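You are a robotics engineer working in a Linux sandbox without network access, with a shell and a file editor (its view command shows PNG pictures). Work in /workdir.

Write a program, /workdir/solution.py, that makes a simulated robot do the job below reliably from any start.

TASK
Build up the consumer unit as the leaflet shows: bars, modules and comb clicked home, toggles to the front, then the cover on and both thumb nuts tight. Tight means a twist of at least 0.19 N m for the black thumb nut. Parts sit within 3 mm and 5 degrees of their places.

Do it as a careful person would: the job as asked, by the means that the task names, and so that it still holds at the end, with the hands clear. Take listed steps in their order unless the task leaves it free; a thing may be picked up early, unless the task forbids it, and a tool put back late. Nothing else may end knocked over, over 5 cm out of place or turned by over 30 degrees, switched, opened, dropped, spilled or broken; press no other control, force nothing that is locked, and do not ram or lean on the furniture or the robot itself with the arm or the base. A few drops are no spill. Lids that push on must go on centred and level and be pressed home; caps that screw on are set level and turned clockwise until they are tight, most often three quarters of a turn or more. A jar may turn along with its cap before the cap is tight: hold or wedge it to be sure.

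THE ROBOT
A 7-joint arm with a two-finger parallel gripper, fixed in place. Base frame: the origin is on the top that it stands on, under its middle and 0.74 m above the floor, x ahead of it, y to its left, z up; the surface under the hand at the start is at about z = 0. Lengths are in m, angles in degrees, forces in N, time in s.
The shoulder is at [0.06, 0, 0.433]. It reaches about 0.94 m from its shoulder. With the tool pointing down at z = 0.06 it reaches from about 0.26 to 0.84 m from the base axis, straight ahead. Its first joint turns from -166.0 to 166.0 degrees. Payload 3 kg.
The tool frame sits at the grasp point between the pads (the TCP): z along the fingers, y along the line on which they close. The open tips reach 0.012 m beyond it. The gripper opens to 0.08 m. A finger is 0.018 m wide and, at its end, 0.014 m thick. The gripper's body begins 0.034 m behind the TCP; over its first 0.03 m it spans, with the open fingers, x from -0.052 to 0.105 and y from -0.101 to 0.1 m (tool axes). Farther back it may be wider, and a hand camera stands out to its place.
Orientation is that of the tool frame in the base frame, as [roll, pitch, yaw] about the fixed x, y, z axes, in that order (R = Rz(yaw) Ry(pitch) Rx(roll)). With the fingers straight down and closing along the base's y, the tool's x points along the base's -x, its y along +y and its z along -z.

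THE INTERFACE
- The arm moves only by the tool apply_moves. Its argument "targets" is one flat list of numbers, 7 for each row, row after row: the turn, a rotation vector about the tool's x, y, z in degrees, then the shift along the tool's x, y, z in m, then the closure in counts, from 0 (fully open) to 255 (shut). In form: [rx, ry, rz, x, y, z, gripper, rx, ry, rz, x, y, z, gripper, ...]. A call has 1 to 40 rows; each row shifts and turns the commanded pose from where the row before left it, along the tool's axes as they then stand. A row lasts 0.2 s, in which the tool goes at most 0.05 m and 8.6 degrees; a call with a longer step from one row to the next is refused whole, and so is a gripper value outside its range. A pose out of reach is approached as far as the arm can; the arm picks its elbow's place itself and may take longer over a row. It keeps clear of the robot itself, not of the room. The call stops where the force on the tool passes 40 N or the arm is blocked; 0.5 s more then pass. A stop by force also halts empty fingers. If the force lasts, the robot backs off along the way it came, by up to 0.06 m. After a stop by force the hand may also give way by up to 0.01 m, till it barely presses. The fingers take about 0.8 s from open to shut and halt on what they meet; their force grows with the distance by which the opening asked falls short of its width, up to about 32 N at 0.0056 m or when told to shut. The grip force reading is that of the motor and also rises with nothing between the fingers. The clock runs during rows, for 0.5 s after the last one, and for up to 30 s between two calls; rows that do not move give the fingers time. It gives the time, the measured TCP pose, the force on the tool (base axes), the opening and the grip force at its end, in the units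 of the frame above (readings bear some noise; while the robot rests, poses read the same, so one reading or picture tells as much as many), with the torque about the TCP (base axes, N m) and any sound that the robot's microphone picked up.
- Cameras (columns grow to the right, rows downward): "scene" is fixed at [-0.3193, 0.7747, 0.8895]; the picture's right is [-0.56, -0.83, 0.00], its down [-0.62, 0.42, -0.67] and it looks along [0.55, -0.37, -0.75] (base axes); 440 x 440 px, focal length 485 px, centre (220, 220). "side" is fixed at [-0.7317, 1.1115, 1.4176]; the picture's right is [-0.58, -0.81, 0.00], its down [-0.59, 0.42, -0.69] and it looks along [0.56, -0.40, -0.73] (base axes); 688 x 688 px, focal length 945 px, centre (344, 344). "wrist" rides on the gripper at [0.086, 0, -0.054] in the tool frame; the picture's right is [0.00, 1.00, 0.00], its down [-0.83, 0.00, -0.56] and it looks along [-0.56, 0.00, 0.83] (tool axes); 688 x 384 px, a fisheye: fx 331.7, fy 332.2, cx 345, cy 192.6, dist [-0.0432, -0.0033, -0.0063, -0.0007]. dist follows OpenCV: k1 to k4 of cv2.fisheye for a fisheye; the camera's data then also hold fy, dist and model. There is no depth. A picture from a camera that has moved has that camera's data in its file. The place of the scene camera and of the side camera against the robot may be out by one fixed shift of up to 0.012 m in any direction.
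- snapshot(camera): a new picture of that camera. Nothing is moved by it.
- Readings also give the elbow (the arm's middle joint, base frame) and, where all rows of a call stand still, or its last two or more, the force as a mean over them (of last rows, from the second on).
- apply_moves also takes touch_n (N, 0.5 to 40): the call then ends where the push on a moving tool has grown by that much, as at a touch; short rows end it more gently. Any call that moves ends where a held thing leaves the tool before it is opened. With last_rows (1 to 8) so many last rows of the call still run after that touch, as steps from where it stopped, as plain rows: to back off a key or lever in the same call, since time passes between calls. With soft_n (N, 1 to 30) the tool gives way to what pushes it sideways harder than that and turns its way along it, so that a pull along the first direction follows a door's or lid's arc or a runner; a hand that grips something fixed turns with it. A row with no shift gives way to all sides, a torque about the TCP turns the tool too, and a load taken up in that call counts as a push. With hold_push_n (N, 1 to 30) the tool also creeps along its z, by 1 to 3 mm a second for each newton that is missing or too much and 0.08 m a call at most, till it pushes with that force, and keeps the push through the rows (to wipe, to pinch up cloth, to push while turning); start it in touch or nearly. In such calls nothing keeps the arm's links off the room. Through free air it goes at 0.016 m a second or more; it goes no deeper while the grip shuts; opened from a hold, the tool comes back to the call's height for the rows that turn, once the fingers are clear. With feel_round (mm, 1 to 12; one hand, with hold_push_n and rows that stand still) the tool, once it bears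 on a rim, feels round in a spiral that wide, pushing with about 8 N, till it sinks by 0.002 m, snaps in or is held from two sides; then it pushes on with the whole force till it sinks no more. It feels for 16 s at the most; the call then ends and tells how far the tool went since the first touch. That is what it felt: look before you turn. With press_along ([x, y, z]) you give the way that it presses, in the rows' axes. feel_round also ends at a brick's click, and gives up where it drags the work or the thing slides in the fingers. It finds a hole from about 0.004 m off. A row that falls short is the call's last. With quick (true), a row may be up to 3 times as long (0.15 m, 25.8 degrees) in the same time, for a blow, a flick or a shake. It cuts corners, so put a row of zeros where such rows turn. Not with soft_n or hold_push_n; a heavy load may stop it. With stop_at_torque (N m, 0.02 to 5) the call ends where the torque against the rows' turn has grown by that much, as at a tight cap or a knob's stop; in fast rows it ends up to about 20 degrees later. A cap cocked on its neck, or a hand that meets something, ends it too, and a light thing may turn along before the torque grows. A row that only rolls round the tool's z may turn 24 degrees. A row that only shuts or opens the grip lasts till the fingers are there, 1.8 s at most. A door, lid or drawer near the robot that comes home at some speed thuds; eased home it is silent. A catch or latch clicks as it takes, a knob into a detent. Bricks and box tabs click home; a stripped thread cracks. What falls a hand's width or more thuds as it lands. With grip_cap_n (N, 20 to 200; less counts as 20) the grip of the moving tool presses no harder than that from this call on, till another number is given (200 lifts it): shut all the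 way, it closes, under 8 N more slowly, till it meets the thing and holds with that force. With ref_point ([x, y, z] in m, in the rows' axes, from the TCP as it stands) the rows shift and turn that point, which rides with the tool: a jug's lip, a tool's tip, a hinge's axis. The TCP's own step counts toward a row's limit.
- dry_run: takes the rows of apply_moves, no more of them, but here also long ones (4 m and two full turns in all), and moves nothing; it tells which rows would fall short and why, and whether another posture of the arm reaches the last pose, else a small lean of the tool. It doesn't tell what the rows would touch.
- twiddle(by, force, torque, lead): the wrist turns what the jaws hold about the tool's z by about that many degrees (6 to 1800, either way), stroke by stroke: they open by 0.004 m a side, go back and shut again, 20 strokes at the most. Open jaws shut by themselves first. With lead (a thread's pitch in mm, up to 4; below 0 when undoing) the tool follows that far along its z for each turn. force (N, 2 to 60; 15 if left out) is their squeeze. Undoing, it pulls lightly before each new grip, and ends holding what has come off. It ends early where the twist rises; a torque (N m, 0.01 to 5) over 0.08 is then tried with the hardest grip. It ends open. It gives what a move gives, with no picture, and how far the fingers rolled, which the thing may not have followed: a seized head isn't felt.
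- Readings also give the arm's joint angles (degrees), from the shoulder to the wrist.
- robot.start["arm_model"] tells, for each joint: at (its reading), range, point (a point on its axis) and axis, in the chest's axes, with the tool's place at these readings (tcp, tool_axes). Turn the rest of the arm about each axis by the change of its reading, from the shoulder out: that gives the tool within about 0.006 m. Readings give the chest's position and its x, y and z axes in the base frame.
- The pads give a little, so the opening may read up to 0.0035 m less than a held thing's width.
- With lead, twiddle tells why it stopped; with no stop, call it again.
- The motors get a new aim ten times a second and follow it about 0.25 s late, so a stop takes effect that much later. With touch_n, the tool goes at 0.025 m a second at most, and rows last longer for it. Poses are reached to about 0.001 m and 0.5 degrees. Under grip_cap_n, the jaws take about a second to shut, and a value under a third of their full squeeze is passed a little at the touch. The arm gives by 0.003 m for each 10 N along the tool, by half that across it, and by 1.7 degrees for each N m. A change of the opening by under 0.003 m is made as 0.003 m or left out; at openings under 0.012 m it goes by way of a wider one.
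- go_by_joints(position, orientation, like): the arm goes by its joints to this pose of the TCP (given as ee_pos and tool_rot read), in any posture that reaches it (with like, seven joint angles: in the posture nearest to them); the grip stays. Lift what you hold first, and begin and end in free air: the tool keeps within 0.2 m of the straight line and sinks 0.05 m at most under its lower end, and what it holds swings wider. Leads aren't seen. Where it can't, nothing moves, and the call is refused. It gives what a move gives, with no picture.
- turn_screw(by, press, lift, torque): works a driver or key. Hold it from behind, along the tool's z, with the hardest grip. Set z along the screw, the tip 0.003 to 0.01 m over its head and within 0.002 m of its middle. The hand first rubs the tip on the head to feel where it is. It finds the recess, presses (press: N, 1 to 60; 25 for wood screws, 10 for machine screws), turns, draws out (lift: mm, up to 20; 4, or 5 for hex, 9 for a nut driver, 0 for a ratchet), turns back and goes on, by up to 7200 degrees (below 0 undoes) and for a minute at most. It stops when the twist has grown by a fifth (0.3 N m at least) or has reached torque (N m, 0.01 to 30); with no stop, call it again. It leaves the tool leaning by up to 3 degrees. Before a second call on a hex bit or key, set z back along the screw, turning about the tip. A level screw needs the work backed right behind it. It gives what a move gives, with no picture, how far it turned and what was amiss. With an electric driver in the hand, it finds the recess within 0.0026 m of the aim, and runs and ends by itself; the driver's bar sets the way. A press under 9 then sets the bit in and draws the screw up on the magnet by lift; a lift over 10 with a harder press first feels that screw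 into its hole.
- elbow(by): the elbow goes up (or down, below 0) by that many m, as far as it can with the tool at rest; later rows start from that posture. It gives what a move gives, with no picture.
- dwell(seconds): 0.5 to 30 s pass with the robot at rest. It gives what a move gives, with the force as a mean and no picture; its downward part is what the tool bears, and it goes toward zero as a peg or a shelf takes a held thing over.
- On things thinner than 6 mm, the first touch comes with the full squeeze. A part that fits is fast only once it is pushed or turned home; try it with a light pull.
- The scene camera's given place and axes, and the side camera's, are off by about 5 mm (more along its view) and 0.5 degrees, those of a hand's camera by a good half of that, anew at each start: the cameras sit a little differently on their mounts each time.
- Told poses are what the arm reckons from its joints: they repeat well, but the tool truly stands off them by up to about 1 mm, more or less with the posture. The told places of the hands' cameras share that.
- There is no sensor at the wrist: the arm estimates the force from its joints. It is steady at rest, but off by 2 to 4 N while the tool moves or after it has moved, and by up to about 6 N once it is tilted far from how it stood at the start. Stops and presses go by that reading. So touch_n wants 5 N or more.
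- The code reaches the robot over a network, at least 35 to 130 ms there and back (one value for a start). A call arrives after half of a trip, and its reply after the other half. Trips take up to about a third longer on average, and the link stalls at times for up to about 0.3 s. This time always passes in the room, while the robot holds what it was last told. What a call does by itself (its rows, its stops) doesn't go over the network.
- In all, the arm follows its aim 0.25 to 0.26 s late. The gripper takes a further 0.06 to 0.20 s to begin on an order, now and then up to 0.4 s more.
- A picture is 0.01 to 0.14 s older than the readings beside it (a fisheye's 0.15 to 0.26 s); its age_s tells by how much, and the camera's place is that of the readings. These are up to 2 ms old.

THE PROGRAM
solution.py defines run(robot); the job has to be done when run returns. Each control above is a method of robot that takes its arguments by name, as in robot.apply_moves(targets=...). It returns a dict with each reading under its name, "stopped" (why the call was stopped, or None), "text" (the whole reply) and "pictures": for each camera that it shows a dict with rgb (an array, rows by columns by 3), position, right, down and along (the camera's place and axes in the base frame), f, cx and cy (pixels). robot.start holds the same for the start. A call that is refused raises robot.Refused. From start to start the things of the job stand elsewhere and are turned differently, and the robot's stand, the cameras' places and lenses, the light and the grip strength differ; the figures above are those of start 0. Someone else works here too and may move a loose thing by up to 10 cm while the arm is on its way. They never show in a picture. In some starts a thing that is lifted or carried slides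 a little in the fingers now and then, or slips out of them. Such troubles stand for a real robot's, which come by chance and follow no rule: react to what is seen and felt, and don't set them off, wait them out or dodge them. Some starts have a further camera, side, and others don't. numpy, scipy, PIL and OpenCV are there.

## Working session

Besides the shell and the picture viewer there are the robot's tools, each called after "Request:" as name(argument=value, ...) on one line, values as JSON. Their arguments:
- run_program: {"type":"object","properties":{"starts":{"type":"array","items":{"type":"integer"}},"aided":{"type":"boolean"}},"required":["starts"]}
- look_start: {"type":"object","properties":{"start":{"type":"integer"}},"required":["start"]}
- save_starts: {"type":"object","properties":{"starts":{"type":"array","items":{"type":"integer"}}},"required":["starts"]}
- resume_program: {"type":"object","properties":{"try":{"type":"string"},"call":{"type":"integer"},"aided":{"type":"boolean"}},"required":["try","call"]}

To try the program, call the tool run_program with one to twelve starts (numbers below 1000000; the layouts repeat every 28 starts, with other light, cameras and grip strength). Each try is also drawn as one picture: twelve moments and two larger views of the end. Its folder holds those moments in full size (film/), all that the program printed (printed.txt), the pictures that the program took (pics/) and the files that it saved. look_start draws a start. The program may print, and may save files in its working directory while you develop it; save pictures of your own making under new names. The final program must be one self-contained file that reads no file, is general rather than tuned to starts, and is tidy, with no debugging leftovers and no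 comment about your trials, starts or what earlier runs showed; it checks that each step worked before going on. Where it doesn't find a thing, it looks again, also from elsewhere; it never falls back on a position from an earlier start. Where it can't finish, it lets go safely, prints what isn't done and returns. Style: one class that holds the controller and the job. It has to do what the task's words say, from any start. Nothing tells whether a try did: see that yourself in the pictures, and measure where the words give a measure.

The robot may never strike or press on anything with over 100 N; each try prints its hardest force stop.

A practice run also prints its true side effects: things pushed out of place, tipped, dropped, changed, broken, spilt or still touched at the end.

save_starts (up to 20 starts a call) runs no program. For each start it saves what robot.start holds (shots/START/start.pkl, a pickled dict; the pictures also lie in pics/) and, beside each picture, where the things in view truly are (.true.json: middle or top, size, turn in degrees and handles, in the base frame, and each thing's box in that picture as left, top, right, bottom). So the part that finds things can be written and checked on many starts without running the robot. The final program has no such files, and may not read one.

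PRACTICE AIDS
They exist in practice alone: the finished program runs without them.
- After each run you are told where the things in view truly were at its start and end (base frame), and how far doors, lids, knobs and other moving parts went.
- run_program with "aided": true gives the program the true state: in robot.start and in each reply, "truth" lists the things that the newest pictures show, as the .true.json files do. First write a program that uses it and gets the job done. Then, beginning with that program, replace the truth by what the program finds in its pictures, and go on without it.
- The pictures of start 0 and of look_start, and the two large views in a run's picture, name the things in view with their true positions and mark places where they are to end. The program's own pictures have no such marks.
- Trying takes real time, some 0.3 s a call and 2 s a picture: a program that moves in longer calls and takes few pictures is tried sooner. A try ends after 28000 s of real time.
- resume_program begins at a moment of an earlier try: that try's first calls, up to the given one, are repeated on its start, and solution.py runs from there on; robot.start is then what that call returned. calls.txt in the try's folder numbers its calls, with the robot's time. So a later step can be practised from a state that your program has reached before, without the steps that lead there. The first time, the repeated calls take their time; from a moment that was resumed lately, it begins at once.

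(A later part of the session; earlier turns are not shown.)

```bash
cd /workdir && ls . dev runs | head -120 && wc -l dev/p*.py solution.py
```

```text
.:
dev
pics
runs
shots
solution.py
start0
v

dev:
__pycache__
ba.py
base.py
build.py
c.py
cam.py
cands.pkl
ch.py
dbg.py
devsol.py
ed.py
exp.py
fall.py
fe.py
fitgeo.py
geo.py
kin.py
meas.py
mem.sh
n.sh
off.py
p1_geo.py
p2_vis.py
p2b_find.py
p3_path.py
p4_kinds.py
p5_job.py
sum.py
tool.py
tr.py
unit.json
unit2.json
vis.py
vw.py

runs:
002_start1
004_start0
005_start4
006_start0
007_start12
008_start12
009_start12
010_start12
011_start12
012_start12
013_start12
014_start0
014_start19
015_start0
015_start1
015_start2
015_start3
015_start4
015_start5
015_start6
015_start7
015_start8
015_start9
016_start12
017_start12
018_start0
018_start12
018_start19
018_start2
019_start0
020_start1
020_start12
021_start1
022_start1
023_start0
023_start10
023_start18
023_start2
024_start0
024_start10
024_start19
024_start2
025_start28
025_start29
025_start30
025_start31
025_start32
025_start33
025_start34
025_start35
025_start36
025_start37
025_start38
025_start47
026_start28
027_start28
027_start29
027_start34
027_start35
027_start38
027_start39
027_start40
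027_start41
027_start42
027_start43
027_start44
027_start47
028_start28
028_start29
028_start41
029_start45
029_start48
029_start49
029_start50
   275 dev/p1_geo.py
   126 dev/p2_vis.py
   236 dev/p2b_find.py
   114 dev/p3_path.py
   139 dev/p4_kinds.py
   810 dev/p5_job.py
  1768 solution.py
  3468 total
```

```bash
cd /workdir && cat dev/p4_kinds.py dev/p3_path.py
```

```text
# ---------------------------------------------------------------- the parts and the leaflet's steps

def hold(point, axis, width, seats=-1, cost=0.0, spare=0.002):
    """Tool poses in a part's frame, with the pads on a point (mm) and the tool leaning round the axis.

    Up to a lean of seats degrees, the part can be fitted with that grip.  The pads still hold it with
    their lower edge as much as spare above the point."""
    grips = []
    for side, lean in product((1, -1), range(-180, 180, 5)):
        y, z = side * axis, turn(lean, axis) @ (Y if axis[2] else -UP)
        grips.append(Record(T=pose(np.divide(point, 1000) - 0.005 * z, np.c_[np.cross(y, z), y, z]),
                            width=width / 1000, seats=abs(lean) <= seats, cost=cost, spare=spare))
    return grips


def make_kind(shape, key, holds=(), ups=((0, UP),), turns=(0,), heading=180, hover=0.012, play=0.0005):
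    """A kind of thing.

    key: the paint by which it is spotted.  ups: how it can rest, each with the number of regrips
    that stand it up.  turns: the turns that leave it looking the same.  heading: the hand's best
    heading in the unit.  hover: the height at which it is lined up.  play: how closely.
    """
    return Record(shape=shape, key=PAINT[key], grips=sum(holds, []), turns=turns, heading=heading,
                  hover=hover, play=play, round=len(turns) > 2,
                  rests=[Record(rank=rank, T=resting_pose(shape, up), exits=None) for rank, up in ups])


def grips_at(kind, T):
    """The grips on a thing at T, as (grip, tool pose, rise); the pads may sit higher than their point."""
    for grip in kind.grips:
        tool = T @ grip.T
        if can_grip(tool):
            least = max(0, 0.002 - lowest(hand_shape(0.04), tool))
            for rise in np.arange(least, np.abs(tool[2, :3]) @ [0.009, 0, 0.007] + grip.spare, 0.004):
                yield grip, shifted(tool, rise * UP), rise


def fits_round(kind, tool, gap):
    """Whether the hand, at a pose in a thing's frame, stays clear of that thing."""
    return clearance(hand_shape(round(gap, 3)), tool, [(kind.shape, np.eye(4))], 0.002) > 0.0018


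def rests_for(kind, tool, width, clear=0.001):
    """How a gripped thing can be put down with the hand so clear of the table: (rest, pose, tilt), the best first.

    A round thing may be let go a little tilted."""
    hand = hand_shape(round(width + 0.012, 3))
    spin = pose(axes=turn(kind.round * (90 - bearing(tool[:3, 1]))))
    for rest in kind.rests:
        level = rest.T @ spin
        for tilt in (0, 8, -8, 16, -16) if kind.round else (0,):
            T = pose(axes=turn(tilt, (level @ tool)[:3, 1])) @ level if tilt else level
            if can_grip(T @ tool) and lowest(hand, T @ tool) - lowest(kind.shape, T) > clear:
                yield rest, shifted(T, -lowest(kind.shape, T) * UP), abs(tilt)
                break


def exits(kind, rest):
    """The grips, as (tool pose, width), that fit an upright thing or turn a fallen one toward upright."""
    if rest.exits is None:
        found = {}
        for grip, T, _ in grips_at(kind, rest.T):
            tool = inv(rest.T) @ T
            after = (other.rank for other, _, _ in rests_for(kind, tool, grip.width))
            if (next(after, 9) < rest.rank if rest.rank else grip.seats) and fits_round(kind, tool, grip.width + 0.016):
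                found.setdefault(id(grip), (T, grip.width))
        rest.exits = list(found.values())
    return rest.exits


def module_kind(paint, half=8.6):
    holds = [hold((0, 0, 55), Y, 44.4, seats=0), hold((0, 0, 59), Y, 44.4, cost=0.3, spare=0),
             hold((0, 0, 55), X, 2 * half, cost=0.5)]
    holds += [hold((0, y, 25), X, 2 * half, cost=1.0) for y in (-28, 0, 28)]
    holds += [hold((0, 7, 35.2), UP, 60.3, cost=0.5), hold((0, 32, 22.8), UP, 45.5, cost=0.5),
              hold((0, -32, 10.6), UP, 21.2, cost=1.0)]
    return make_kind(module_shape(paint, half), paint, holds, hover=0.015, play=0.0007,
                     ups=[(0, UP), (1, X), (1, -X), (1, -Y), (1, Y)])


def bar_kind(paint):
    holds = [hold((0, 0, 11), Y, 13.6, seats=0)]
    holds += [hold((x, 0, 13.5), Y, 13.6, cost=0.5, spare=-0.001) for x in (-32, 32)]
    holds += [hold((x, 0, 12.8), UP, 25.7, cost=0.5, spare=-0.001) for x in (-32, 0, 32)]
    holds += [hold((x, 0, 27), Y, 7.8, cost=1.5, spare=-0.006) for x in (-30, 0, 30)]
    return make_kind(bar_shape(paint), paint, holds, ups=[(0, UP), (1, X), (1, -X), (2, Y), (2, -Y)],
                     turns=(0, 180), hover=0.011)


ASKEW = Record(rank=3, T=None)
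KINDS = {
    "unit": make_kind(unit_shape(), "label"),
    "cover": make_kind(cover_shape(), "white", [hold((0, y, 53), Y, 10.5, seats=30) for y in (-55, 55)],
                       turns=(0, 180), hover=0.032),
    "leaflet": make_kind(make_shape([box("white", 210, (0, 3), (0, 303))], 6.0), "white",
                         ups=[(0, (0, -0.5, 0.866))]),
    "main isolator": module_kind("red", 18.6),
    "blue breaker": module_kind("blue"),
    "yellow breaker": module_kind("yellow"),
    "green breaker": module_kind("green"),
    "trip module": module_kind("black", 18.6),
    "blank module": module_kind("grey"),
    "neutral bar": bar_kind("blue"),
    "earth bar": bar_kind("green"),
    "comb": make_kind(comb_shape(), "orange",
                      [hold((0, 0, 35), X, 29.6, seats=0), hold((0, 0, 32), Y, 11.8, cost=0.3),
                       hold((0, 0, 20), UP, 40, cost=0.5), hold((-50, 0, 11), UP, 22, cost=0.7),
                       hold((50, 0, 11), UP, 22, cost=0.7)],
                      ups=[(0, UP), (1, Y), (1, (0, -0.74, 0.67)), (1, (0, -0.82, -0.57))],
                      heading=90, hover=0.011),
    "thumb nut": make_kind(nut_shape(), "black",
                           [hold((0, 0, 9), turn(a) @ X, 25, seats=0) for a in range(0, 180, 15)],
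                           ups=[(0, UP), (1, X), (1, -X), (2, -UP)], turns=range(0, 360, 15), hover=0.02),
}

# Each part with its place in the unit (mm): x to the right, y to the back.
STEPS = [("neutral bar", (-60, 60, 30.5)), ("earth bar", (60, 60, 30.5)),
         ("main isolator", (-90, 0, 25)), ("trip module", (-50, 0, 25)),
         ("blue breaker", (-20, 0, 25)), ("blue breaker", (0, 0, 25)), ("yellow breaker", (20, 0, 25)),
         ("green breaker", (40, 0, 25)), ("yellow breaker", (60, 0, 25)), ("green breaker", (80, 0, 25)),
         ("blank module", (100, 0, 25)), ("comb", (20, -54, 30.5)), ("cover", (0, 0, 30.5)),
         ("thumb nut", (-150, 0, 74.8)), ("thumb nut", (150, 0, 74.8))]


def place_of(step):
    return pose(np.divide(step[1], 1000))


TABLE = np.array([[-0.15, -0.8], [1.0, 0.95]])
SURVEY = [(a, -90) for a in (100, 70, 40, 10, -20, -50)] + [(a, 90) for a in (-95, -65, -35, -5, 25, 55)]
ROUND_THE_UNIT = [(-0.1, -0.03, 90), (0.1, -0.03, 90), (0.05, 0, 180), (-0.12, 0, 180), (0, 0, 260)]
LABEL = np.array(list(product(np.linspace(-0.05, 0.05, 21), (-0.095, -0.09, -0.086), [0.012])))
DRAG_LEANS = [(0, 0), (0, 20), (0, -20), (12, 0), (-12, 0)]
TRAVEL_HEIGHT = 0.11
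SURE = 0.15
TIGHT = 0.3
ATTEMPTS = 12


# ---------------------------------------------------------------- paths

SHOULDER = np.array([0.06, 0.0, 0.433])


def to_polar(T):
    """Radius, azimuth and height round the shoulder, and the tool's heading and lean from there."""
    offset = T[:2, 3] - SHOULDER[:2]
    axes = turn(-bearing(offset)) @ T[:3, :3] @ FINGERS_DOWN
    lean = direction(np.cross(UP, axes[:, 2])) * np.degrees(np.arccos(np.clip(axes[2, 2], -1, 1)))
    heading = (bearing(turn(-1, lean) @ axes[:, 0]) + 135) % 360 - 135
    return np.array([norm(offset), bearing(offset), T[2, 3], heading, *lean[:2]])


def from_polar(radius, azimuth, height, heading, roll=0.0, pitch=0.0):
    place = turn(azimuth) @ [radius, 0, height] + SHOULDER * [1, 1, 0]
    return pose(place, turn(azimuth) @ turn(1, [roll, pitch, 0]) @ turn(heading) @ FINGERS_DOWN)


def wrist_at(T):
    """The wrist's place from the shoulder at a tool pose."""
    flange = T[:3, 3] - 0.207 * T[:3, 2] - SHOULDER
    return flange - 0.088 * direction(flange - (flange @ T[:3, 2]) * T[:3, 2])


def stretch(T):
    return norm(wrist_at(T))


def wrist_bend(T):
    """The sines by which the hand is bent from the forearm with the elbow up: inward and sideways."""
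    wrist, d = wrist_at(T), stretch(T)
    slope = np.arccos(wrist[2] / d) + np.arccos(min(1, (d * d + 0.0476) / (0.7856 * d)))
    return (T[:3, 2] @ turn(bearing(wrist)) @ turn(np.degrees(slope) + 12.1, Y))[:2]


def strained(T):
    """Whether a pose takes the elbow or the wrist to the end of its range."""
    inward, sideways = wrist_bend(T)
    return stretch(T) < 0.225 or inward < (0.1 if abs(sideways) > 0.1 else -0.5)


def outward(T):
    return direction(np.r_[T[:2, 3] - SHOULDER[:2], 0])


def eased(T):
    """The pose, moved outward till the arm is no longer folded tightly nor its wrist straight."""
    while stretch(T) < 0.27 or stretch(T) < 0.4 and wrist_bend(T)[0] < 0.17:
        T = shifted(T, 0.005 * outward(T))
    return T


def arc(A, B):
    """Poses from A to B along an arc round the shoulder that keeps the wrist within its range."""
    a, b = to_polar(A), to_polar(B)
    count = int(max(1, np.ceil(np.abs((b - a) / [0.03, 4, 0.03, 8, 6, 6]).max())))
    return [from_polar(*(a + (b - a) * i / count)) for i in range(1, count + 1)]


def rows_along(poses, closure, step=0.04, spin=8.0):
    rows = []
    for A, B in zip(poses, poses[1:]):
        rotation, shift = rotation_vector(A[:3, :3].T @ B[:3, :3]), B[:3, 3] - A[:3, 3]
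        n = int(max(1, np.ceil(norm(shift) / step), np.ceil(norm(rotation) / spin)))
        rows += [[*rotation / n, *shift / n @ A[:3, :3] @ turn(i / n, rotation), closure] for i in range(n)]
    return rows


def closure_for(gap):
    return int(np.clip(255 * (1 - gap / 0.08), 0, 255))


def between(A, B, share):
    rotation = rotation_vector(A[:3, :3].T @ B[:3, :3])
    return pose(A[:3, 3] + share * (B - A)[:3, 3], A[:3, :3] @ turn(share, rotation))


def line(A, B, step=0.03):
    distance, angle = difference(A, B)
    count = int(np.ceil(max(distance / step, angle / 8) - 1e-6))
    return [between(A, B, i / count) for i in range(1, count + 1)] or [B]


def within_reach(T, spare_turn=0, spare_stretch=0.0):
    return (0.19 + spare_stretch < stretch(T) < 0.715 - spare_stretch
            and -115 + spare_turn < to_polar(T)[3] < 205 - spare_turn)


def can_grip(T):
    """Whether the fingers point downward enough and close along the table."""
    return abs(T[2, 1]) < 0.65 and T[2, 2] < -0.35


def room(load, T, bodies, limit=0.02, table=True):
    """Least distance from what the tool carries at T to the bodies and the table, up to the limit."""
    return min(clearance(shape, T @ H, bodies, min(limit, lowest(shape, T @ H)) if table else limit)
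               for shape, H in load)


def lifted(load, T, height):
    """The pose, raised till what the tool carries is that high over the table."""
    return shifted(T, UP * max(0, height - min(lowest(shape, T @ H) for shape, H in load)))


def alike_poses(A, B, distance, angle):
    return (np.array(difference(A, B)) < (distance, angle)).all()


def alike(thing, A, B, distance, angle):
    return any(alike_poses(A @ pose(axes=turn(a)), B, distance, angle + 8 * thing.kind.round)
               for a in thing.kind.turns)
```

```bash
cd /workdir && sed -n 1,430p dev/p5_job.py
```

```text
class Stuck(RuntimeError):
    """The hand does not get to a pose."""


class Blocked(RuntimeError):
    """No grip on a thing is free."""


class Job:
    """Controls the arm and does the job.  A step that fails raises RuntimeError and is tried anew."""

    def __init__(self, robot):
        self.robot, self.reading, self.closure = robot, robot.start, 0
        self.wood, self.mount, self.spots = None, np.eye(4), []
        names = sorted(["unit", "leaflet"] + [name for name, _ in STEPS], key=list(KINDS).index)
        self.things = [Record(name=name, kind=KINDS[name], shape=KINDS[name].shape, rest=KINDS[name].rests[0],
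                              T=None, known=False, views=[], in_hand=None, stages=[]) for name in names]
        self.unit, self.cover, self.leaflet = self.things[:3]
        self.held, self.lost, self.aim, self.misses, self.looks = None, None, None, [], {}

    # ------------------------------------------------------------ moving

    @property
    def tool(self):
        angles = Rotation.from_euler("xyz", self.reading["tool_rot"], degrees=True)
        return pose(self.reading["ee_pos"], angles.as_matrix())

    @property
    def gap(self):
        return self.reading["finger_gap"]

    def send(self, rows, **options):
        """Runs the rows; tells whether all of them ran."""
        for piece in pieces(rows, 40):
            self.reading = self.robot.apply_moves(targets=np.ravel(piece).tolist(), **options)
            self.check_hold()
            if self.reading["stopped"] or any(key.startswith("out of reach") for key in self.reading):
                note("   stopped:", (self.reading["stopped"] or str([v for k, v in self.reading.items() if "reach" in k]))[:110], self.reading["wrist_force"]) if "as was asked" not in str(self.reading["stopped"]) else 0  #DBG
                return False
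        return True

    def still(self, count):
        return [[0] * 6 + [self.closure]] * count

    def check_hold(self):
        if self.held:
            self.held.T = self.tool @ self.held.in_hand
            if self.gap < self.held.width - 0.006:
                self.lost, self.held = self.held, None
                self.lost.rest, self.lost.known = ASKEW, False
                raise RuntimeError(f"the {self.lost.name} is no longer in the hand")

    def follow(self, poses, step=0.04, **options):
        """Goes along the poses, and makes up for what the arm lags or gives at the end."""
        for poses in (poses, poses[-1:]):
            ran = self.send(rows_along([self.tool] + poses, self.closure, step) + self.still(2), **options)
            distance, angle = difference(self.tool, poses[-1])
            if not ran or distance < 0.0025 and angle < 1.5 or distance > 0.03:
                break
        if distance > 0.005 or angle > 3:
            raise Stuck(f"the hand stopped {distance * 1000:.0f} mm and {angle:.0f} degrees short")

    def set_gap(self, gap):
        self.closure = closure_for(gap)
        self.send(self.still(1))

    def bodies(self, *without):
        """What stands on the table, as (shape, pose); the robot's own stand comes first."""
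        bodies = [(STAND, np.eye(4))]
        for thing in self.things:
            if thing.known and not any(thing is other for other in without + (self.held,)):
                bodies.append((thing.shape, thing.T))
                if thing.name == "leaflet":
                    bodies.append((LEAFLET_FOOT, thing.T @ pose(axes=turn(30, X))))
        return bodies

    def loose_things(self):
        return [thing for thing in self.things if thing.kind.grips and thing.known]

    def load(self, gap=None):
        """What moves with the tool, as (shape, pose in the tool frame)."""
        hand = [(hand_shape(round(self.gap if gap is None else gap, 3)), np.eye(4))]
        return hand + [(self.held.shape, self.held.in_hand)] if self.held else hand

    def route(self, goal):
        """The lowest clear way to a pose, as a list of legs."""
        start, load, bodies = self.tool, self.load(), self.bodies()
        needed = min(room(load, T, bodies, 0.015) for T in (start, goal)) - 0.002
        near = norm((goal - start)[:2, 3]) < 0.05 and difference(start, goal)[1] < 30
        for extra in [None] * int(near) + [0.0, 0.07, 0.14, 0.22]:
            if extra is None:
                legs = [line(start, goal)]
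            else:
                a, b = (lifted(load, T, TRAVEL_HEIGHT + extra) for T in (start, goal))
                over = [eased(T) for T in arc(a, b)]
                legs = [list(leg) for leg in np.array_split(over, len(over) // 16 + 1)]
                legs[0] = line(start, a) + line(a, eased(a)) + legs[0]
                if not alike_poses(over[-1], goal, 0.001, 1):
                    legs.append(line(over[-1], b) + line(b, goal))
            if all(room(load, T, bodies, 0.015) >= needed for leg in legs for T in leg):
                return legs
        raise Stuck("there is no clear way for the hand")

    def raise_elbow(self):
        """Brings the elbow back on top; left alone it swings out sideways as the arm turns."""
        side = turn(bearing(wrist_at(self.tool))) @ Y
        if abs((self.reading["elbow"] - SHOULDER) @ side) > 0.035:
            self.reading = self.robot.elbow(by=0.3)
            self.check_hold()

    def move(self, goal):
        """Goes to a pose through free air."""
        self.raise_elbow()
        for leg in self.route(goal):
            self.follow(leg)
            self.raise_elbow()

    def can_follow(self, poses):
        rows = rows_along([self.tool] + poses, self.closure, 0.2, 45)
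        reply = self.robot.dry_run(targets=np.ravel(rows[:40]).tolist())
        note("   dry:", reply["text"][:300].replace("\n", " | ")) if reply.get("would fall short") else 0  #DBG
        return not reply.get("would fall short")

    def rise(self, height):
        """Goes up out of the things to a height, as far as the arm can."""
        if self.tool[2, 3] < 0.13:
            way = self.way_out(self.tool, self.load(), self.bodies(), 0) or [shifted(self.tool, 0.1 * UP)]
            self.send(rows_along([self.tool] + way, self.closure, 0.02))
        top = eased(shifted(self.tool, max(0, height - self.tool[2, 3]) * UP))
        self.send(rows_along([self.tool, top], self.closure, 0.025))

    def straighten_arm(self):
        """Brings the arm back to its plain posture when the elbow or the wrist has wound up."""
        for radius, height, by_joints in ((0.45, 0.25, False), (0.45, 0.38, True), (0.55, 0.45, True)):
            joints = self.reading["joint angles"]
            if abs(joints[2]) < 60 and abs(joints[4]) < 90:
                return
            self.rise(0.17)
            _, azimuth, _, heading, _, _ = to_polar(self.tool)
            azimuth, heading = np.clip(azimuth, -80, 80), np.clip(heading, -90, 180)
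            T = from_polar(radius, azimuth, height, heading)
            note("straightening", joints, self.reading["joint angles"], flat(self.tool))  #DBG
            with suppress(Stuck):
                self.move(T)
            if by_joints:
                with suppress(self.robot.Refused):
                    self.reading = self.robot.go_by_joints(
                        position=T[:3, 3].tolist(), like=[azimuth, -10, 0, 140, 0, 50, -heading],
                        orientation=Rotation.from_matrix(T[:3, :3]).as_euler("xyz", degrees=True).tolist())
                self.check_hold()
            note("straightened", self.reading["joint angles"], self.reading["stopped"])  #DBG

    # ------------------------------------------------------------ seeing

    def photograph(self):
        picture = self.robot.snapshot(camera="wrist")["pictures"]["wrist"]
        return picture, [(hand_shape(round(self.gap + 0.002, 3)), self.tool)]

    def look(self):
        picture, hand = self.photograph()
        return make_view(picture, self.wood, self.mount, hand)

    def survey(self):
        """Pictures of the whole table."""
        shots = []
        for azimuth, heading in SURVEY:
            self.straighten_arm()
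            self.move(from_polar(0.47, azimuth, 0.36, heading))
            shots.append(self.photograph())
        self.wood = table_colour([picture for picture, _ in shots])
        return [make_view(picture, self.wood, self.mount, hand) for picture, hand in shots]

    def look_round(self, place):
        """Pictures of the table round a place, from three sides."""
        radius, azimuth = to_polar(pose(place))[:2]
        views = []
        for heading in (-90, 0, 90) if radius > 0.35 else (-90, 90, 170):
            aim = place - 0.07 * turn(azimuth + heading) @ X
            reach, turned = to_polar(pose(aim))[:2]
            self.straighten_arm()
            self.move(from_polar(np.clip(reach, 0.37, 0.62), np.clip(turned, -100, 100), 0.31, heading))
            views.append(self.look())
        return views

    def search(self, thing, views, region, fallen):
        """The best match for a thing in a region, as (merit, pose, rest)."""
        key = thing.name, len(thing.shape.paint)
        if key not in self.looks:
            self.looks[key] = make_looks(thing.shape)
        looks, others, fits = self.looks[key], self.bodies(thing), [(0, None, None)]
        for rests in [thing.kind.rests, [ASKEW]][:1 + bool(thing.kind.grips)] if fallen else [[thing.rest]]:
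            level, found, tried = rests[0] is not ASKEW, [], []
            for view in views:
                hide(view, others, not level)
            for rest in rests:
                poses = likely_poses(looks, thing.kind.key, views, region, rest.T) if level or fallen else []
                starts = [thing.T] if thing.T is not None and rest is thing.rest else []
                if not level:
                    starts += [T for _, T, _ in fits[1:]]
                elif len(thing.kind.turns) == 1:
                    starts += [spun(T, 180, middle(thing.shape, T)) for _, T in poses[:1]]
                poses += [climb(looks, T, views, 0.003, level) for T in starts]
                found += [(score, T, rest) for score, T in poses]
            found.sort(key=lambda f: -f[0])
            for score, T, rest in found:
                if score > 0.6 * found[0][0] and not any(alike(thing, T, other, 0.004, 8) for other in tried):
                    tried.append(T)
                    T, quality = settle(thing.shape, T, views, others, (5, 5, 0, 0, 0, 4) if level else (6, 6, 6, 8, 8, 8))
                    if not level:
                        gap = room([(thing.shape, np.eye(4))], T, others)
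                        quality *= 0.9 / (1 + (gap / (0.008 if gap > 0 else 0.003)) ** 2)
                    fits.append((quality * np.sqrt(score), T, rest))
        note("  search", thing.name, [(round(float(f[0]), 2), flat(f[1]), round(np.degrees(np.arccos(min(1, f[1][2, 2])))), f[2].rank) for f in sorted(fits[1:], key=lambda f: -f[0])[:3]])  #DBG
        return max(fits, key=lambda f: f[0])

    def locate(self, thing, views, reach=None, fallen=False, sure=SURE):
        """Updates a thing's pose if the views show it, within reach of where it was or anywhere."""
        region = TABLE if reach is None else middle(thing.shape, thing.T)[:2] + [[-reach], [reach]]
        merit, T, rest = self.search(thing, views, region, fallen)
        thing.known = merit > sure
        if thing.known:
            if thing.kind.round:
                T[:3, :3] = upright(T[:3, 2]).T
            if thing is self.unit:
                T = max(T, spun(T, 180, T[:3, 3]),
                        key=lambda U: paint_share(views, PAINT["label"], apply(U, LABEL)).mean())
            thing.T, thing.rest = T, rest
        return thing.known

    def find_again(self, thing):
        """Looks for a thing in any pose: round its last place, then on the whole table and closer up."""
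        for attempt in range(2):
            if attempt or thing.T is None:
                merit, T, rest = self.search(thing, self.survey(), TABLE, True)
                if not merit:
                    break
                thing.T, thing.rest = T, rest
            thing.known = False
            views = self.look_round(middle(thing.shape, thing.T))
            if self.locate(thing, views, 0.2, fallen=True):
                thing.views = views
                return self.check_neighbours(thing, views)
        raise RuntimeError(f"the {thing.name} is nowhere to be seen")

    def check_neighbours(self, thing, views):
        """Looks for those of a thing's neighbours that no longer show in their places."""
        for other in self.loose_things():
            if other is not thing and norm(middle(other.shape, other.T) - middle(thing.shape, thing.T)) < 0.15:
                match, visible = colour_match(other.shape, other.T, views, self.bodies(other))
                if visible > 0.6 and match < 0.15:
                    note("  neighbour gone", other.name, round(match, 2), round(visible, 2))  #DBG
                    with suppress(RuntimeError):
                        self.find_again(other)

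    def find_everything(self):
        """Finds the things, and learns from the unit how the camera sits on its mount."""
        views = self.survey()
        if not self.locate(self.unit, views):
            self.find_again(self.unit)
        self.locate(self.cover, views)
        self.leaflet.T = self.unit.T @ shifted(self.leaflet.rest.T, 0.25 * Y)
        self.locate(self.leaflet, views, 0.25)
        close = []
        for x, y, heading in ROUND_THE_UNIT:
            T = self.unit.T @ tool_down([x, y, 0.16], heading)
            if within_reach(T) and room(self.load(), T, self.bodies()) > 0.015:
                self.straighten_arm()
                with suppress(Stuck):
                    self.move(T)
                close.append(self.look())
        self.unit.T, support = fit_edges(self.unit.shape, self.unit.T, close, self.bodies(self.unit),
                                         (10, 10, 0, 0, 0, 3), (7, 5, 3, 2, 1.5, 1, 0.8), calibrate=True)
        if support < 0.25:
            raise RuntimeError("the unit does not match its pictures")
        self.mount = inv(close[0].told) @ close[0].T
        note("mount", six(self.mount), "unit", flat(self.unit.T), round(support, 2), len(close))  #DBG
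        for view in views:
            view.T, view.masks = view.told @ self.mount, {}
        for thing in self.things[1:]:
            self.locate(thing, views + close)
        self.map_table(views)

    def map_table(self, views):
        """Notes the places within easy reach, each with its distance from the table's edge and from clutter."""
        grid = np.stack(np.meshgrid(*(np.arange(lo, hi, 0.01) for lo, hi in TABLE.T), [0]), -1)[:, :, 0]
        for view in views:
            hide(view, self.bodies(), behind=True)
        wood = cv2.medianBlur(np.uint8(100 * paint_share(views, PAINT["wood"], grid)), 7)
        inland = cv2.distanceTransform(np.uint8(wood > 68), cv2.DIST_L2, 5) / 100
        self.spots = [(spot, width) for spot, width in zip(grid[::4, ::4].reshape(-1, 3), inland[::4, ::4].flat)
                      if width > 0.06 and 0.3 < norm((spot - SHOULDER)[:2]) < 0.62]

    def review(self, thing):
        """Takes a close look at a thing and its neighbours; tells whether it is still there."""
        view, fallen = self.look(), bool(thing.views)
        if not self.locate(thing, [view] + thing.views, 0.06, fallen, SURE if fallen else 2 * SURE):
            return False
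        self.check_neighbours(thing, [view])
        return True

    # ------------------------------------------------------------ planning

    def way_out(self, T, load, bodies, sideways):
        """A clear way from a pose up into free air that first goes at least so far sideways."""
        groups = [([part], group, room([part], T, group, margin, False) - 0.001)
                  for part in load for group, margin in ((bodies[:1], 0.012), (bodies[1:], 0.003))]
        starts = [] if sideways else [0.02 * UP, -0.02 * T[:3, 2], 0.02 * (X + UP)]
        starts += [length * turn(angle) @ outward(T) + 0.003 * UP
                   for length in (0.03, 0.06, 0.09) if length >= sideways for angle in (0, 45, -45, 90, -90)]
        lift = max(0.06, 0.11 - T[2, 3])
        for first, spread in product(starts, (0.6, 0) if stretch(shifted(T, lift * UP)) < 0.25 else (0, 0.6)):
            near = shifted(T, first)
            far = shifted(near, (lift - first[2]) * (UP + spread * outward(T)))
            way = [near, far, eased(lifted(load, far, TRAVEL_HEIGHT))]
            poses = (P for A, B in zip([T] + way, way) for P in line(A, B, 0.01))
            if all(map(within_reach, way)) and all(room(part, P, group, needed, False) >= needed
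                                                   for P in poses for part, group, needed in groups):
                return way
        return None

    def seat_for(self, thing, goal, grip):
        """The thing's pose in the unit that suits a grip best, with its cost, if the hand fits there."""
        options = []
        for angle in thing.kind.turns:
            seat = goal @ pose(axes=turn(angle))
            T = seat @ grip
            cost = (1 - np.cos(np.radians(bearing(-T[:2, 0]) - thing.kind.heading))) / 2
            options.append((cost, seat))
        for cost, seat in sorted(options, key=lambda o: o[0]):
            T = self.unit.T @ seat @ grip
            if within_reach(T, 8) and within_reach(shifted(T, 0.1 * UP), 8):
                return cost, seat
        return np.inf, None

    def free_spots(self, thing):
        """Places with bare table round them; the roomy ones near the thing come first."""
        size, bodies, spots = norm(np.ptp(thing.shape.bounds, axis=0)[:2]) / 2, self.bodies(thing), []
        for spot, inland in self.spots:
            free = min(gap_to_shape(shape, apply(inv(T), [spot + 0.01 * UP]), 1.0) for shape, T in bodies)
            spare = min(free - 0.025, inland - 0.06) - size
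            if spare > 0:
                awkward = 2 * max(0, abs(norm((spot - SHOULDER)[:2]) - 0.45) - 0.08)
                spots.append((norm(spot - middle(thing.shape, thing.T)) - 6 * min(spare, 0.05) + awkward, spot))
        return [spot for _, spot in sorted(spots, key=lambda s: s[0])]

    def at_ease(self, T, width, bodies):
        """Whether the hand has room at T, and the arm has some reach to spare."""
        return (within_reach(T, 15, 0.03) and not strained(T) and abs(bearing(wrist_at(T)) + 10) < 100
                and not self.misgivings(T) and room(self.load(width + 0.016)[:1], T, bodies, 0.01, False) >= 0.01)

    def misgivings(self, T):
        """A cost for a tool pose that is like those at which a step has failed."""
        return sum(3 * (T[:3, 2] @ miss[:3, 2] > 0.97) + (T[:3, 0] @ miss[:3, 0] > 0.8)
                   for miss in self.misses if norm((T - miss)[:3, 3]) < 0.015)

    def stages(self, thing, rest):
        """Frames on the table in which a thing in this rest can be taken on to the next stage."""
        bodies = self.bodies(thing)
        frames = (pose(spot, self.unit.T[:3, :3] @ turn(angle))
                  for spot in self.free_spots(thing) for angle in (0, 45, -45, 90, -90, 135, -135, 180))
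        return list(islice((F for F in frames if not any(alike_poses(F, used, 0.05, 10) for used in thing.stages)
                            and any(self.at_ease(F @ T, width, bodies) for T, width in exits(thing.kind, rest))), 64))

    def stage_for(self, thing, tool, width, frames, ways):
        """A pose on the table for a gripped thing, in one of these ways; frames keeps the stages found so far."""
        bodies = self.bodies(thing)
        for rest, T, _ in ways:
            if id(rest) not in frames:
                frames[id(rest)] = self.stages(thing, rest)
            for F in frames[id(rest)]:
                if self.at_ease(F @ T @ tool, width, bodies):
                    return Record(T=F @ T, frame=F, rest=rest)
        return None

    def grip_options(self, thing, goal):
        """The grips on a thing that are within reach, the best first."""
        options, hand, stand = [], hand_shape(0.04), self.bodies()[:1]
        for grip, T, rise in grips_at(thing.kind, thing.T):
            if not within_reach(T):
                continue
            seats = grip.seats and rise < 0.001 and goal is not None
            (cost, seat), ways = self.seat_for(thing, goal, grip.T) if seats else (0, None), []
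            if seat is None:
                ways = list(islice(rests_for(thing.kind, inv(thing.T) @ T, grip.width), 2))
                ways = [way for way in ways if way[0].rank == ways[0][0].rank]
                if not ways:
                    continue
                cost = 5 + 3 * ways[0][0].rank + ways[0][2] / 20
            _, _, _, heading, *lean = to_polar(T)
            cost += 60 * (rise - clearance(hand, T, stand, 0.006)) + grip.cost
            cost += norm(lean) / 40 + abs(heading - 45) / 400 + abs(T[2, 1])
            cost += 40 * max(0, 0.29 - stretch(T)) + 20 * max(0, stretch(T) - 0.69)
            cost += 8 * strained(T) + self.misgivings(T)
            cost -= self.aim is not None and alike_poses(T, self.aim, 0.008, 4)
            options.append(Record(cost=cost, T=T, width=grip.width, seat=seat, ways=ways))
        return sorted(options, key=lambda option: option.cost)

    def opening_for(self, thing, T, width, margin):
        """An opening with which the hand fits round a thing at T, if there is one."""
        stand, *others = self.bodies(thing)
        for gap in (width + 0.016, width + 0.005 + margin):
            hand = self.load(gap)
            if (fits_round(thing.kind, inv(thing.T) @ T, gap) and room(hand, T, others, margin, False) >= margin
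                    and room(hand, shifted(T, 0.012 * X), [stand]) > 0):
                return gap
        return None

    def plans(self, thing, goal):
        """Ways to take a thing: so that it can be fitted at the goal, or else put down in a better place."""
        frames = {}
        for margin, option in product((0.003, 0.0005), self.grip_options(thing, goal)):
            T, width = option.T, option.width
            gap, in_hand = self.opening_for(thing, T, width, margin), inv(T) @ thing.T
            stage = gap and self.stage_for(thing, inv(in_hand), width, frames, option.ways)
            if not gap or option.ways and not stage:
                continue
            for sideways in (0, 0.03, 0.09):
                down = self.way_out(T, self.load(gap), self.bodies(), sideways)
                up = down and self.way_out(T, self.load(width) + [(thing.shape, in_hand)], self.bodies(thing), sideways)
                if not up:
                    break
                yield Record(**vars(option), gap=gap, stage=stage, top=down[2], above=down[1],
                             way_down=[down[1], down[0], T], way_up=up)

    def plan(self, thing, goal):
        """The best way to take a thing that the arm can follow, if there is one."""
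        for plan in islice(self.plans(thing, goal), 60):
            near = alike_poses(self.tool, plan.above, 0.04, 30)
            way_in = [] if near else arc(self.tool, plan.top)[::-3][::-1]
            if self.can_follow(way_in + plan.way_down + plan.way_up):
```

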